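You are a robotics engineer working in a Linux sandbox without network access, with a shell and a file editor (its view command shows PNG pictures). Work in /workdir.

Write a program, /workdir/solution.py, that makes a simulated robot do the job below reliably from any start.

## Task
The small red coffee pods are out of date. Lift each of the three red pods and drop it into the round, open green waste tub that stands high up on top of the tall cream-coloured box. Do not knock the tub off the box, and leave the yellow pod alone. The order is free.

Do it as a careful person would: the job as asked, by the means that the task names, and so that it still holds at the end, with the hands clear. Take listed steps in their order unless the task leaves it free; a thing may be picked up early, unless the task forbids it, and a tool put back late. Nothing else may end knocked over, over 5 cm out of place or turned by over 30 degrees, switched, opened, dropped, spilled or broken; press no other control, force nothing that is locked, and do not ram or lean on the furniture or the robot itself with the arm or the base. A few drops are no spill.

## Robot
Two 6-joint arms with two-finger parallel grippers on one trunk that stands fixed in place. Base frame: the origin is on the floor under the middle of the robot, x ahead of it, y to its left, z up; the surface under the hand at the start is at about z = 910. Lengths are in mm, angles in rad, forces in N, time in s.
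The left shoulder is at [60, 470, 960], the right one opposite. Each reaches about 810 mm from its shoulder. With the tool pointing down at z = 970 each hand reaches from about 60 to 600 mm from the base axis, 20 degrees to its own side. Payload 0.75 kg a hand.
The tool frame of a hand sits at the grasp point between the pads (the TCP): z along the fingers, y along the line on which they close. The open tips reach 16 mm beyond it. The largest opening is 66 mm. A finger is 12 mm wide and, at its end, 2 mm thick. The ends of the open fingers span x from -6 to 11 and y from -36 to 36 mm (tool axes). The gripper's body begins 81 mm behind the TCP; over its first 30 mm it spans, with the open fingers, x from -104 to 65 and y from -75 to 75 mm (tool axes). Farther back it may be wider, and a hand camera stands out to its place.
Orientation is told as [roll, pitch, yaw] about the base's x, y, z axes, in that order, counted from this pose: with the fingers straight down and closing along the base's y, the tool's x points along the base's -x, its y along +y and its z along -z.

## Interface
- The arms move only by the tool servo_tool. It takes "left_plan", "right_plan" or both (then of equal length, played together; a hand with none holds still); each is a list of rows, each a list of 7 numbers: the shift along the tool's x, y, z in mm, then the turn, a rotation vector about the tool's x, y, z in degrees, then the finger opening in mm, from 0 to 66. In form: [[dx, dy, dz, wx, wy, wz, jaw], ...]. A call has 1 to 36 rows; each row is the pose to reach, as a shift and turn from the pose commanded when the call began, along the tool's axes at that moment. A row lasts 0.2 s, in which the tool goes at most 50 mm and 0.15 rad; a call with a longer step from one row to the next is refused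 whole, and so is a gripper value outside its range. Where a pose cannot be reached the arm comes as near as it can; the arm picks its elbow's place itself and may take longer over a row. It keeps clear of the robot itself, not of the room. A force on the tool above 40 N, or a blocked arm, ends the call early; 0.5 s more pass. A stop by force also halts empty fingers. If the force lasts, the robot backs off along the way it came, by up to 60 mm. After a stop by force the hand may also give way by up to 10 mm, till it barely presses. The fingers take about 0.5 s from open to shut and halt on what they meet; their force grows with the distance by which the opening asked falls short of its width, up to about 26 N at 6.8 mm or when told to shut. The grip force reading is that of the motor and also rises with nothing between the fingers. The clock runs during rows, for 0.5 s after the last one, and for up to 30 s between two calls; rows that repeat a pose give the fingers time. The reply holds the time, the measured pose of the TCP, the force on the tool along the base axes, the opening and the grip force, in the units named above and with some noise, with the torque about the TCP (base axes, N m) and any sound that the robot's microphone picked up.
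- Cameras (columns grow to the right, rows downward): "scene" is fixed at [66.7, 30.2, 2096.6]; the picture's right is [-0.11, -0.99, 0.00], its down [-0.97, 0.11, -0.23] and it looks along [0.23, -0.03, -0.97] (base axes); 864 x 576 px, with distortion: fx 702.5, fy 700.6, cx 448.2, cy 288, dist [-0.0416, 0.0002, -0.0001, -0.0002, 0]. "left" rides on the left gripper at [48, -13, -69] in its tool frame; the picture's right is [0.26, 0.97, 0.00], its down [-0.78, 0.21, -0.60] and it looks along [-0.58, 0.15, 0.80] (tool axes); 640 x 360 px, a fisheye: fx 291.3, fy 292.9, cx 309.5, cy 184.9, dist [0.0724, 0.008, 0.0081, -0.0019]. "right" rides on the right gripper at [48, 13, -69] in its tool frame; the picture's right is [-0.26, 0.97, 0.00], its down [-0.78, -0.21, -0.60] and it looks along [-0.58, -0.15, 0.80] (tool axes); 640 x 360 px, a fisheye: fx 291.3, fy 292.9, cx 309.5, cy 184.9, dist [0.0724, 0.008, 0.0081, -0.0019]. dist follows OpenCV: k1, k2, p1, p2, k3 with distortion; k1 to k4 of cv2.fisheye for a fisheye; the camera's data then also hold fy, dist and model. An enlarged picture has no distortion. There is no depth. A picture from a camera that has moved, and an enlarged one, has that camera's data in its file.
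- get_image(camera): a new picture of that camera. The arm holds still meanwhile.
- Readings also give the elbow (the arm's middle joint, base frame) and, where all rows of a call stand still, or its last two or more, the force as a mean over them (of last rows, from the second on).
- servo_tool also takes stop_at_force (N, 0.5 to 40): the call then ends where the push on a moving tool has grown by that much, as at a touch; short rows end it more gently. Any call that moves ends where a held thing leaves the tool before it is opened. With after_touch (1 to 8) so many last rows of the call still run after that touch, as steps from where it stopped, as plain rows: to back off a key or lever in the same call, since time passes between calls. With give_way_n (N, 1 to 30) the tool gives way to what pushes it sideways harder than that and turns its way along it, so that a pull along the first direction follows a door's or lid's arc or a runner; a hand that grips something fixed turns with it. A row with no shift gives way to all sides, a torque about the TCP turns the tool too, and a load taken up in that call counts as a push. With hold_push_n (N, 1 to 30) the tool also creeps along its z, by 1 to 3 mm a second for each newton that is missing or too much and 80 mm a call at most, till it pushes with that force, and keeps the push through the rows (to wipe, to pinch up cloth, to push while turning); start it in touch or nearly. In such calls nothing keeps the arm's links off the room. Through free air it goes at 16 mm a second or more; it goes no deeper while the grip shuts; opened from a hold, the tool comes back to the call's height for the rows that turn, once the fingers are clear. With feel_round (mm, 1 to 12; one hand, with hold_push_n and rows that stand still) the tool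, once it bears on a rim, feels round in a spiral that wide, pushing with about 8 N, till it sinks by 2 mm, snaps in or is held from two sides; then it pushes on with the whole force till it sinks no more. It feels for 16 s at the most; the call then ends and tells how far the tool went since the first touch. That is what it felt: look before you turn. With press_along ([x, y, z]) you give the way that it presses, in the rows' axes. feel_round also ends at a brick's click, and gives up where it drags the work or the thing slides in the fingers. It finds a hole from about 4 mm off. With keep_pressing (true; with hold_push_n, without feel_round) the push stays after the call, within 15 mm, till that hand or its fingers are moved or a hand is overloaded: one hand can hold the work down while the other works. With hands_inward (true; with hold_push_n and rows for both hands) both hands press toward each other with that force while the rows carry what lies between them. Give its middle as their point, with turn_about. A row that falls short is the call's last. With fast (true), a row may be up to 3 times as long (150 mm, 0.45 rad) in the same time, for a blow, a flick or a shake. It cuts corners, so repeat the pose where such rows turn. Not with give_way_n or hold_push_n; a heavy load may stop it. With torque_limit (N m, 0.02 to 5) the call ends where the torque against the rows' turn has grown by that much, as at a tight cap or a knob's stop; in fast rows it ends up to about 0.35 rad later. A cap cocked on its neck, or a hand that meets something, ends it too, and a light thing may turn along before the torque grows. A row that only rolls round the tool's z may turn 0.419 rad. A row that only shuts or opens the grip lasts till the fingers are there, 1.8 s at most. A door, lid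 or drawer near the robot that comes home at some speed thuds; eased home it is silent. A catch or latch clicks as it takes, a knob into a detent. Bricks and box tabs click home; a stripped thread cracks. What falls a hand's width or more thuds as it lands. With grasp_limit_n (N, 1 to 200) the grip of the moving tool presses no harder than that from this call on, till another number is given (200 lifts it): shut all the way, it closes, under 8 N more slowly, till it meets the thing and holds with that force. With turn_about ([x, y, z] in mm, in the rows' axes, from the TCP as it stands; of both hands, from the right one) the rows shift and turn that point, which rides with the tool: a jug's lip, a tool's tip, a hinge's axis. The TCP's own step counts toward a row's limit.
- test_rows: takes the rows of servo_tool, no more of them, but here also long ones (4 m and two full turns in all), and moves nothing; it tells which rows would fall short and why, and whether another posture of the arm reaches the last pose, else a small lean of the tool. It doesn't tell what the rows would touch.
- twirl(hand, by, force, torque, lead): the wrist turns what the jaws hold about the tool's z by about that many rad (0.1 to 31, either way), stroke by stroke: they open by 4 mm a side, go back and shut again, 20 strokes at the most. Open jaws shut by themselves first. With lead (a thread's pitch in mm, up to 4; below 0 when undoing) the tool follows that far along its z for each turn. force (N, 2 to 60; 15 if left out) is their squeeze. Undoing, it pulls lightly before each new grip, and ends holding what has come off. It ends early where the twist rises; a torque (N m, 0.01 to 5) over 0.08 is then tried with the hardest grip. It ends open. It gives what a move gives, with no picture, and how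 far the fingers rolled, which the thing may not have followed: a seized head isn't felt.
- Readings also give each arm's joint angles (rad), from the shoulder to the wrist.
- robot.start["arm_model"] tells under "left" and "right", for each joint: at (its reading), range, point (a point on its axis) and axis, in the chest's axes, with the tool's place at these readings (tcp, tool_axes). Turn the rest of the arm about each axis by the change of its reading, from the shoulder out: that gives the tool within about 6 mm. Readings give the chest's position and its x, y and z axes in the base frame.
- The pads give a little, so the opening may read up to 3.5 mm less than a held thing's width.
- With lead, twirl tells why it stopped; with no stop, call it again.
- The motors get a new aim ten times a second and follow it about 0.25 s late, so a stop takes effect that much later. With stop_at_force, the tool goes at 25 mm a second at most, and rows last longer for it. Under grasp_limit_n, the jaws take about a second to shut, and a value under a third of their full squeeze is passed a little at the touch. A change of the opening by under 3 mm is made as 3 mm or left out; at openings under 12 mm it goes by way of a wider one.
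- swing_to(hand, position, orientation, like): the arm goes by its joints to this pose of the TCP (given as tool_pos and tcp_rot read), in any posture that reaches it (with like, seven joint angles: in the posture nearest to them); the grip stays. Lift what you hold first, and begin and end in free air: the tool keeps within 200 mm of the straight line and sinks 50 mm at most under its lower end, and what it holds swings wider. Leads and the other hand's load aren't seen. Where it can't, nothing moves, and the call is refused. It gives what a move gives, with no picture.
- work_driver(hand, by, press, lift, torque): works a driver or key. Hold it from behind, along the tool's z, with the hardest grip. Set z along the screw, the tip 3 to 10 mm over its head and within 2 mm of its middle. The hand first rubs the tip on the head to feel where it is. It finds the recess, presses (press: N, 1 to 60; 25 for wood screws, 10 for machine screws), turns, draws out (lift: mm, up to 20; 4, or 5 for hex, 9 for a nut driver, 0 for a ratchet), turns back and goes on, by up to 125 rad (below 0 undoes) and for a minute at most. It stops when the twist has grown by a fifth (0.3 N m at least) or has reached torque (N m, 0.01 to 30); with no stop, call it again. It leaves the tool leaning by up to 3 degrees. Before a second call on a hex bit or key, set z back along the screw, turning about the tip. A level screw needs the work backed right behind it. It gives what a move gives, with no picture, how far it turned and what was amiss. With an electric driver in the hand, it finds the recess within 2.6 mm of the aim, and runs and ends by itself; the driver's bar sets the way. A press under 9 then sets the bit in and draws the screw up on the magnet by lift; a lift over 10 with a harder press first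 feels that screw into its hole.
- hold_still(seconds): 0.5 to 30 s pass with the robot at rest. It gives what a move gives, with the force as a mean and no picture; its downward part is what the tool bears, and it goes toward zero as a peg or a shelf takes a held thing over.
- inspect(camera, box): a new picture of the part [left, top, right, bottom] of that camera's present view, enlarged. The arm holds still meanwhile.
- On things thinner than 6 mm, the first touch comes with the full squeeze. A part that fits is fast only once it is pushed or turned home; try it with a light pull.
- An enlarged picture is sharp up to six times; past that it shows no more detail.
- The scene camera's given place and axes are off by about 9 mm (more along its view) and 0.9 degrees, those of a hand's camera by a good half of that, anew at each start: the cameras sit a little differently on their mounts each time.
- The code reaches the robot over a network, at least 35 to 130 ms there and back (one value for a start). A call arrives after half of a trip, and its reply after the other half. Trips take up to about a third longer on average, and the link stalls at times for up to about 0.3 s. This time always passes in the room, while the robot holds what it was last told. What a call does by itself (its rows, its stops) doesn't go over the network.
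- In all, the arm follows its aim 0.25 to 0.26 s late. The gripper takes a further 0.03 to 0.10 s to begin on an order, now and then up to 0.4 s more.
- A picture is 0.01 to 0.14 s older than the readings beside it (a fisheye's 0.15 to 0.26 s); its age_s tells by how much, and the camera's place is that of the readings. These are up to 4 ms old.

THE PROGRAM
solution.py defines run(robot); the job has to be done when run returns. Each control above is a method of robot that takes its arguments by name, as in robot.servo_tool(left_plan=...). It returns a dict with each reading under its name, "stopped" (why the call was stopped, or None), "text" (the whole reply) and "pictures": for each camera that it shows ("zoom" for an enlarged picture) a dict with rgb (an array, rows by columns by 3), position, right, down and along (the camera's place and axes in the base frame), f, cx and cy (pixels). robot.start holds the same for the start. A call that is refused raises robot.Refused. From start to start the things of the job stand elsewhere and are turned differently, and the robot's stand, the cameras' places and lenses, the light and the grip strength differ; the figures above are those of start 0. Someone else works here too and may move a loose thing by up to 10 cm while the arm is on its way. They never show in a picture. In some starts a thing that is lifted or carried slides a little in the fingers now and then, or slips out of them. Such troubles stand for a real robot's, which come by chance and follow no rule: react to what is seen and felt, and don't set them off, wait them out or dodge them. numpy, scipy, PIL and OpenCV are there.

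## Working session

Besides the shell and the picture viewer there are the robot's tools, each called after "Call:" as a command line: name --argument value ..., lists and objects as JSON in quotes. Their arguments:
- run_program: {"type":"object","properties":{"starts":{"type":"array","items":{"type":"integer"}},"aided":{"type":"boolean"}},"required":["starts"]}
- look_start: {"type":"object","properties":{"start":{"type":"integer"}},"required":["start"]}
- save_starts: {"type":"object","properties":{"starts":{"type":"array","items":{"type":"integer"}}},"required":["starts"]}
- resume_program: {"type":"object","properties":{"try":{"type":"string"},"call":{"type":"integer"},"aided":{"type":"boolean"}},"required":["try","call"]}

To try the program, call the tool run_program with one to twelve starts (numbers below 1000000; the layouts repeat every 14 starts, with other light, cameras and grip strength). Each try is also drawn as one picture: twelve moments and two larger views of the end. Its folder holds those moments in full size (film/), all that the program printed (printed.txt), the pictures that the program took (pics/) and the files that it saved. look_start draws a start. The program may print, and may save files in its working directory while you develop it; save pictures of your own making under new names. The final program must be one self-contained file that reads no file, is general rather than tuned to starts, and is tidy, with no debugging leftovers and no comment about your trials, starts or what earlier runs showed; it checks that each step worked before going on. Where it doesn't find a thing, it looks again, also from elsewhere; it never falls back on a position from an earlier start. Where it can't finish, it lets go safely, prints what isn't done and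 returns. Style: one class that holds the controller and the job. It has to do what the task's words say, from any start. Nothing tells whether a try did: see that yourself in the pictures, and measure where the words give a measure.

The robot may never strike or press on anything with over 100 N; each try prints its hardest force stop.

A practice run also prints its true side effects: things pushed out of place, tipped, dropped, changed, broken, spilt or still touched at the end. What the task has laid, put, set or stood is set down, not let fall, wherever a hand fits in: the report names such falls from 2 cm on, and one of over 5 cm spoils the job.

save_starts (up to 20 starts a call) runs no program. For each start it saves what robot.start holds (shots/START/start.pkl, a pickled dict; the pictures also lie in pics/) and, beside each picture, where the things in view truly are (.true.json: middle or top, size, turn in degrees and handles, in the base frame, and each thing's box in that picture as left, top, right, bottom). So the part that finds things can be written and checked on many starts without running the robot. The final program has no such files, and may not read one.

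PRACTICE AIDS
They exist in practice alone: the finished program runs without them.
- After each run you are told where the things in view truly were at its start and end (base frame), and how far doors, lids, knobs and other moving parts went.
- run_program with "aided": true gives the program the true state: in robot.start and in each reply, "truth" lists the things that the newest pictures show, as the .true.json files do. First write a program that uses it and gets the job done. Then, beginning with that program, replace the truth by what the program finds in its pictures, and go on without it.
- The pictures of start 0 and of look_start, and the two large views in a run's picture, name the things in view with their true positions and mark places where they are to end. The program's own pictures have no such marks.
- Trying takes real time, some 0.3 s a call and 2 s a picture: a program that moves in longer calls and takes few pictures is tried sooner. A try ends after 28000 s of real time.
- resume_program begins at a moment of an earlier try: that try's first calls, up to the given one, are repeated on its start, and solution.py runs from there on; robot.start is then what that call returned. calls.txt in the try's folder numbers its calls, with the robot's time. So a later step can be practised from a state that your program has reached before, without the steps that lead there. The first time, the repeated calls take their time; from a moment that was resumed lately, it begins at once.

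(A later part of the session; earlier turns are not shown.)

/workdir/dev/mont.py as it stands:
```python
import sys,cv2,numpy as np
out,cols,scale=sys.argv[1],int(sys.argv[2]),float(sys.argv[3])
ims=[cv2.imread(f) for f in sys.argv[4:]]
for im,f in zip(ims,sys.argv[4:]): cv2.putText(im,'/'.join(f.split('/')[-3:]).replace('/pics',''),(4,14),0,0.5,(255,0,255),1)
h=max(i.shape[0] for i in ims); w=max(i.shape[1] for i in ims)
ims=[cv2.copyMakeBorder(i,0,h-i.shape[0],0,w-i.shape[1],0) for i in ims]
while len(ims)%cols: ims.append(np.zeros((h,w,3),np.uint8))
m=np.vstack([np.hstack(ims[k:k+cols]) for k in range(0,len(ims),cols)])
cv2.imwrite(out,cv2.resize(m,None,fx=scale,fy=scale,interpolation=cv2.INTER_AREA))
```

View /workdir/dev/o.png

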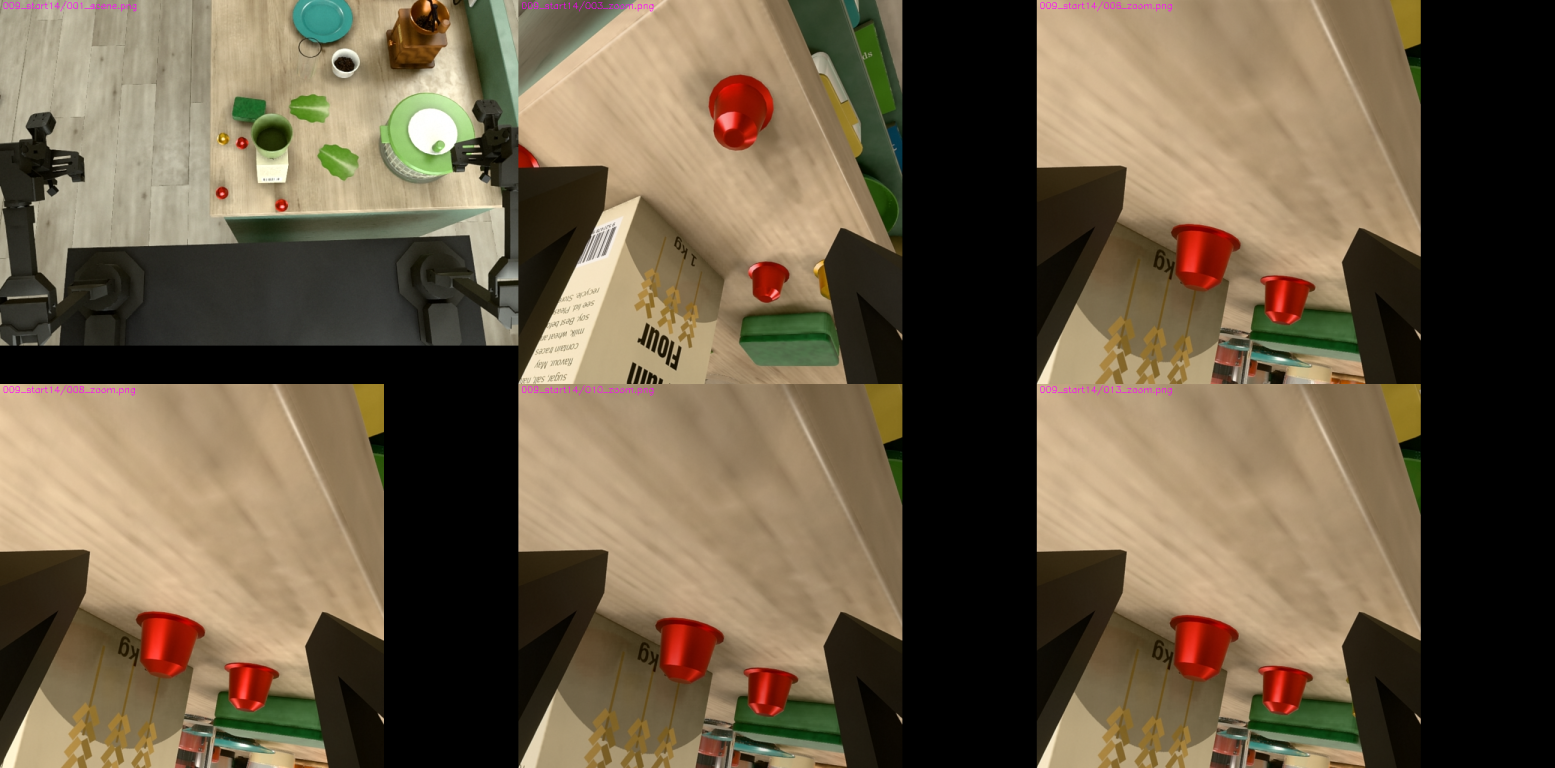

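```bash
cd /workdir && cat > dev/fails.py <<'E'
import sys,glob,re
# list the zoom picture that belongs to each sight_pod call and its outcome
out=[]
for d in sys.argv[1:]:
    z=sorted(glob.glob(d+'/pics/*zoom.png')); k=0; fits=[]
    for l in open(d+'/printed.txt'):
        if l.startswith('     fit'): fits.append(float(l.split()[1]))
        elif l.startswith('  pod') or re.match('Looking again: (the pod is not where|the red thing|the hand camera shows no red)',l):
            if not l.startswith('  pod') and 'no red' not in l or (fits and max(fits)<0.85): print(z[k], '%.2f'%max(fits or [0]), l.strip()[:50], file=sys.stderr); out.append(z[k])
            k+=1; fits=[]
print(' '.join(out))
E
python3 dev/mont.py dev/o.png 6 0.42 $(python3 dev/fails.py runs/007_start*)
```

```text
runs/007_start14/pics/028_zoom.png 0.71 pod [448.1  77.  911.5] dev [-10.3  12.7 -13.2] le
runs/007_start17/pics/006_zoom.png 0.70 Looking again: the pod is not where it was
runs/007_start17/pics/073_zoom.png 0.50 Looking again: the red thing before the hand does 
runs/007_start17/pics/079_zoom.png 0.65 Looking again: the pod is not where it was
runs/007_start17/pics/086_zoom.png 0.52 Looking again: the red thing before the hand does 
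runs/007_start17/pics/092_zoom.png 0.82 pod [366.9  94.8 931.5] dev [  6.7 -10.8  10.8] le
runs/007_start17/pics/095_zoom.png 0.55 Looking again: the red thing before the hand does 
runs/007_start17/pics/100_zoom.png 0.58 Looking again: the pod is not where it was
runs/007_start17/pics/106_zoom.png 0.35 Looking again: the red thing before the hand does 
runs/007_start19/pics/007_zoom.png 0.58 Looking again: the pod is not where it was
runs/007_start20/pics/004_zoom.png 0.95 Looking again: the pod is not where it was
runs/007_start20/pics/045_zoom.png 0.60 Looking again: the pod is not where it was
runs/007_start20/pics/064_zoom.png 0.60 Looking again: the pod is not where it was
runs/007_start20/pics/080_zoom.png 0.83 pod [526.4  67.3 919.3] dev [-12.6   2.5 -10.1] le
runs/007_start20/pics/137_zoom.png 0.48 Looking again: the red thing before the hand does 
runs/007_start20/pics/145_zoom.png 0.52 Looking again: the red thing before the hand does 
runs/007_start20/pics/168_zoom.png 0.32 Looking again: the red thing before the hand does 
runs/007_start20/pics/195_zoom.png 0.28 Looking again: the red thing before the hand does 
runs/007_start22/pics/039_zoom.png 0.83 pod [407.4  -9.2 927.6] dev [-0.9 -3.5  4.3] lean 
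runs/007_start22/pics/042_zoom.png 0.38 Looking again: the red thing before the hand does 
runs/007_start23/pics/041_zoom.png 0.30 Looking again: the red thing before the hand does 
runs/007_start23/pics/076_zoom.png 0.65 Looking again: the pod is not where it was
runs/007_start24/pics/004_zoom.png 0.95 Looking again: the pod is not where it was
runs/007_start25/pics/071_zoom.png 0.28 Looking again: the red thing before the hand does 
runs/007_start25/pics/078_zoom.png 0.90 Looking again: the pod is not where it was
runs/007_start25/pics/090_zoom.png 0.93 Looking again: the pod is not where it was
```

View /workdir/dev/o.png

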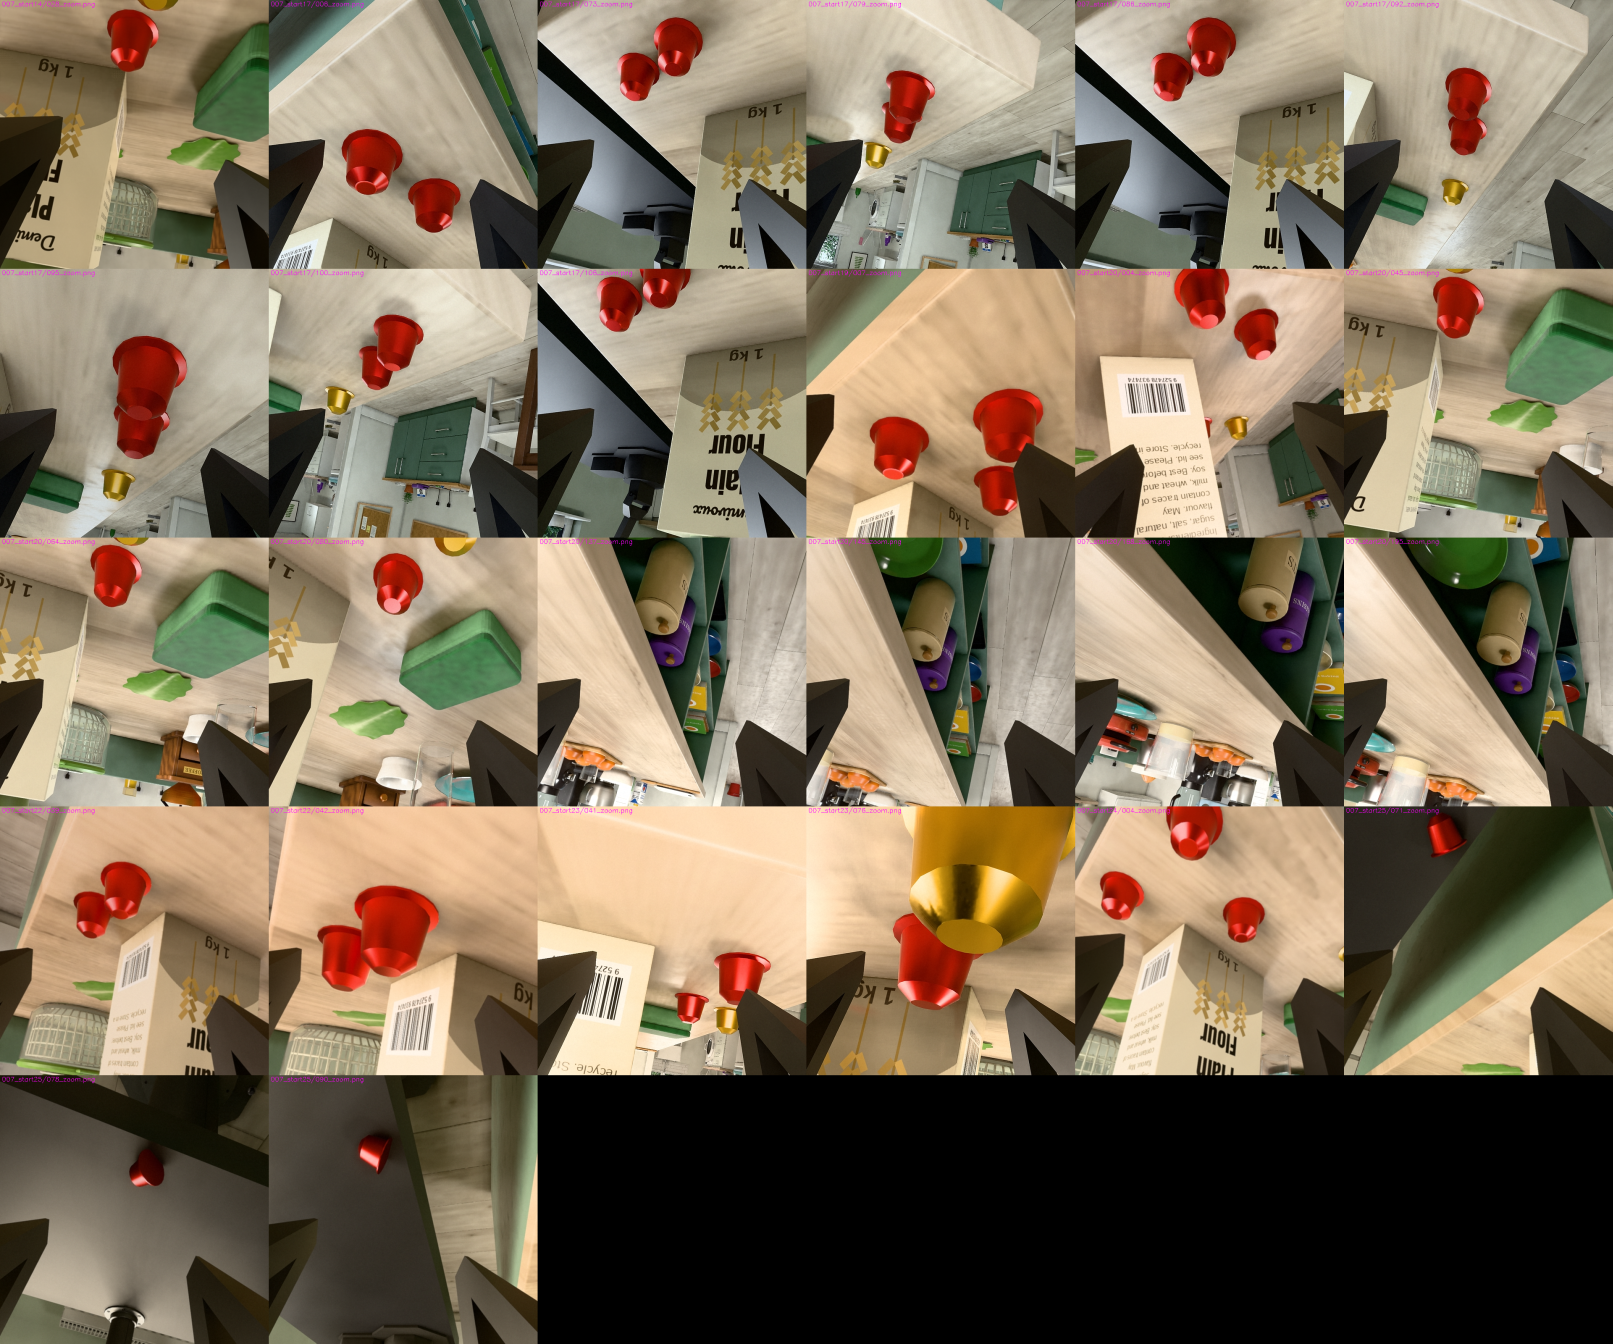

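```bash
cd /workdir && grep -n -B7 -A3 "fell short" runs/007_start17/printed.txt | cut -c1-190; echo; grep -n -B4 -A9 "not show the tub" runs/007_start14/printed.txt | cut -c1-190; grep -h "  rim" runs/007_start*/printed.txt | cut -c1-90 | sort -k1,1 | awk '{print}' | head -50
```

```text
34-     fit 0.95 [320.3  15.7 933.5] [-0.7 -1.3 57.3]
35-  pod [320.3  15.7 938. ] dev [-3.7 -2.9 -1.4] lean [-0.2  2.4  1.9] eye [ 49.3 -12.5 -74.3] 0.72
36-   t 52.6 l to [311.2  13.3 955.8] err [-0.2 -1.3 10.1] [-1.  -0.2 -0.2] F [1.5, -8.2, 7.1] w 0.0 gaps [57.2 -3.4 17.3] q3 1.21
37-     fit 0.92 [319.3  15.4 932.7] [-2.2 -0.2 57.3]
38-  pod [319.3  15.4 937.2] dev [-1.1 -0.3 -0.8] lean [-0.2  2.4  1.9] eye [ 49.3 -12.5 -74.3] 0.72
39-   t 54.7 l to [318.5  15.2 942.7] err [-4.2 -5.  22.9] [-2.2 -1.8 -0.9] F [-5.8, -3.2, 22.0] w 0.0 gaps [58.  -6.1 16.7] q3 1.24
40-   t 56.5 l to [318.5  15.2 942.7] err [-3.  -4.9 22.7] [-2.4 -1.6 -0.8] F [-13.5, 11.5, 30.7] w 0.0 gaps [56.4 -7.2 16.5] q3 1.23
41:Looking again: the arm fell short
42-   t 59.1 l to [ 301.     7.6 1030.6] err [ 12.6   8.7 -49.6] [4.9 3.2 2.3] F [-5.8, 22.4, -5.4] w 56.0 gaps [53.6 15.1 38.3] q3 1.10
43:Looking again: the arm fell short
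44-   t 65.5 l to [ 300.  470. 1158.] err [ 7.9 -0.6 -2.3] [-0.7  1.  -0.1] F [12.2, -0.7, 9.3] w 56.0 gaps [383.3 376.9  46.4] q3 1.59
45-SURVEY [ 436.    2. 1155.] [436.   2.   0.] [(array([293.7,  68.1]), True), (array([391.3, 129.7]), True), (array([345.1, 118.4]), True)] shift [ 27.1 -17.1  12.9] red 0
46-PICK left [293.7  68.1 926.5] heading 30 tilt 30

46-   jaw 0.0 28.3 8.9
47-   t 58.5 l to [458.9  66.3 982.5] err [ -0.5  -1.  -23.3] [1.  1.9 0. ] F [-1.2, 0.9, -8.9] w 28.3 gaps [16.7 16.3 38.6] q3 1.26
48-   t 64.0 l to [ 336.   68. 1203.] err [  2.3  -6.5 -18. ] [2.4 0.8 0.1] F [6.9, -8.4, 4.1] w 28.3 gaps [ 35.2 255.6 157.5] q3 1.46
49-  rim [ 1.3 16.8 -3.5] [ 1.6 -0.8] 0.15 shift [ -3.4   1.8 -15. ]
50:Looking again: the hand camera does not show the tub at the expected place
51-   t 69.6 l to [ 300.5  470.4 1158.1] err [ 3.1 -1.  -1.5] [0.2 0.4 0.2] F [11.2, -1.9, 6.5] w 28.3 gaps [367.6 394.1  70.4] q3 1.57
52-SURVEY [ 392.  -10. 1155.] [389. -10.  -3.] [(array([259.8, -32.4]), True)] shift [ -3.4   1.8 -15. ] red 648
53-   t 75.0 l to [ 336.   68. 1203.] err [-0.5 -0.6 -5.2] [1.  0.  0.1] F [-4.6, 9.0, -4.5] w 28.3 gaps [ 48.  268.6 158.7] q3 1.46
54-  rim [ 11.5 -20.2  14.2] [ 2.2 -3.8] 0.23 shift [ -3.4   1.8 -15. ]
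55-   t 79.4 l to [ 398.7  -39.2 1199.2] err [ 1.7  0.5 -1.5] [ 0.  -0.  -0.1] F [-11.2, 20.7, -14.6] w 28.3 gaps [ 19.4 254.9 114.4] q3 0.82
56-   jaw 56.0 56.3 0.1
57-   t 84.8 l to [ 336.   68. 1218.] err [ 3.  -6.4 -7.5] [ 1.   0.6 -0.2] F [9.3, -13.6, 9.9] w 56.3 gaps [ 67.9 271.  143.1] q3 1.38
58-   t 89.8 l to [ 300.5  470.4 1158.1] err [ 6.5 -0.4 -1.1] [0.2 0.4 0.3] F [11.0, -0.9, 7.8] w 56.3 gaps [385.6 405.1  61.7] q3 1.56
59-Pod 2 is in the tub.
  rim [  0.3 -12.5  -5.3] [ 1.2 -1.8] 0.27 shift [-25.   17.8   0.3]
  rim [  1.1   7.7 -17.7] [-3.3  3.3] 0.41 shift [  8.4 -19.2   3. ]
  rim [  1.2 -18.    9.2] [-2.5 -2.1] 0.28 shift [-8.4 15.4 -6.9]
  rim [ -4.3 -11.5  -1.2] [-3.  -1.8] 0.37 shift [16.8 21.3 -3. ]
  rim [ -8.    0.1 -18. ] [-3.1  3.1] 0.42 shift [15.4 16.5  2.8]
  rim [ 0.3 -4.8 -3. ] [-3.4  2.6] 0.37 shift [-8.2  7.5 -2.2]
  rim [ 1.3 -7.6  1.7] [-4.2 -0.3] 0.41 shift [12.4 19.6 -4.6]
  rim [ 1.3 16.8 -3.5] [ 1.6 -0.8] 0.15 shift [ -3.4   1.8 -15. ]
  rim [ 11.5 -20.2  14.2] [ 2.2 -3.8] 0.23 shift [ -3.4   1.8 -15. ]
  rim [ 2.4 -8.4 -7.7] [-1.1 -1.4] 0.31 shift [-26.3  17.4   4.1]
  rim [ 4.3 -0.8  1.3] [-2.6  0. ] 0.33 shift [-11.9   6.7  -3.4]
  rim [ 8.5 -0.5  7.5] [-2.1 -3. ] 0.29 shift [-32.6  10.2  -6.8]
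  rim [-0.  -0.7  0.1] [-2.8 -4.7] 0.54 shift [-4.6 -4.  11. ]
  rim [-1.5  7.2  2. ] [ 1.4 -2.8] 0.38 shift [-3.9 -4.6  1.2]
  rim [-1.6 -4.1  0.5] [0.6 1.2] 0.51 shift [-5.5 16.4 -3.9]
  rim [-1.7  4.3  5.9] [-5.3 -1.1] 0.44 shift [-10.    6.9   3.1]
  rim [-12.7   8.2  -7.5] [1.3 0.5] 0.48 shift [ 23.4 -24.4   5. ]
  rim [-14.2   1.6 -14.9] [ 3.7 -1.3] 0.45 shift [ 29.3 -14.4   9.1]
  rim [-3.5  2.6 -0.2] [-2.5  3.1] 0.43 shift [-9.4 10.6  3. ]
  rim [-4.  -9.7  1.1] [-1.5 -1.2] 0.30 shift [-3.8 10.8 -3.2]
  rim [-4.5 -0.3 -3.9] [-1. -2.] 0.30 shift [-2.2  6.7  2.6]
  rim [-4.8 -6.7  6.6] [-2.5 -0.7] 0.33 shift [  9.2 -18.   -1.2]
  rim [-5.   2.4  7.1] [-2.8 -0.1] 0.46 shift [-5.1 -6.3  0.5]
  rim [-6.2 -1.2  2.6] [-0.1 -2.2] 0.40 shift [13.2 -9.8 -4.4]
  rim [-6.7  2.1  5.6] [-4.9  0.7] 0.43 shift [ 4.3  3.2 -1.6]
  rim [-6.7  5.7 -0.8] [-5.8  1.1] 0.41 shift [-7.1  5.1  7.2]
  rim [-7.9  5.   2.5] [4.4 1.2] 0.44 shift [19.7 -1.3  1.1]
  rim [-7.9 -7.   8.3] [-2.4 -2.3] 0.26 shift [-1.6 -6.8  2.8]
  rim [-8.7 -2.6  4.6] [-3.6  0.2] 0.45 shift [ 12.5 -19.5   1.7]
  rim [10.9  6.8 -3.6] [-1.9  0.1] 0.42 shift [-16.7  -9.3  -3.1]
  rim [17.  -0.4  4.5] [0.2 0.6] 0.35 shift [-28.1  -8.3  -5.2]
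  rim [2.  4.4 8.9] [-3.7 -5.4] 0.29 shift [-6.6 -8.4  2.1]
  rim [2.3 2.8 0.5] [1.2 0.1] 0.46 shift [-11.5  -0.9  -0.2]
  rim [2.8 6.5 7.3] [-4.1 -1.3] 0.40 shift [-3.8  1.3 -4.9]
```

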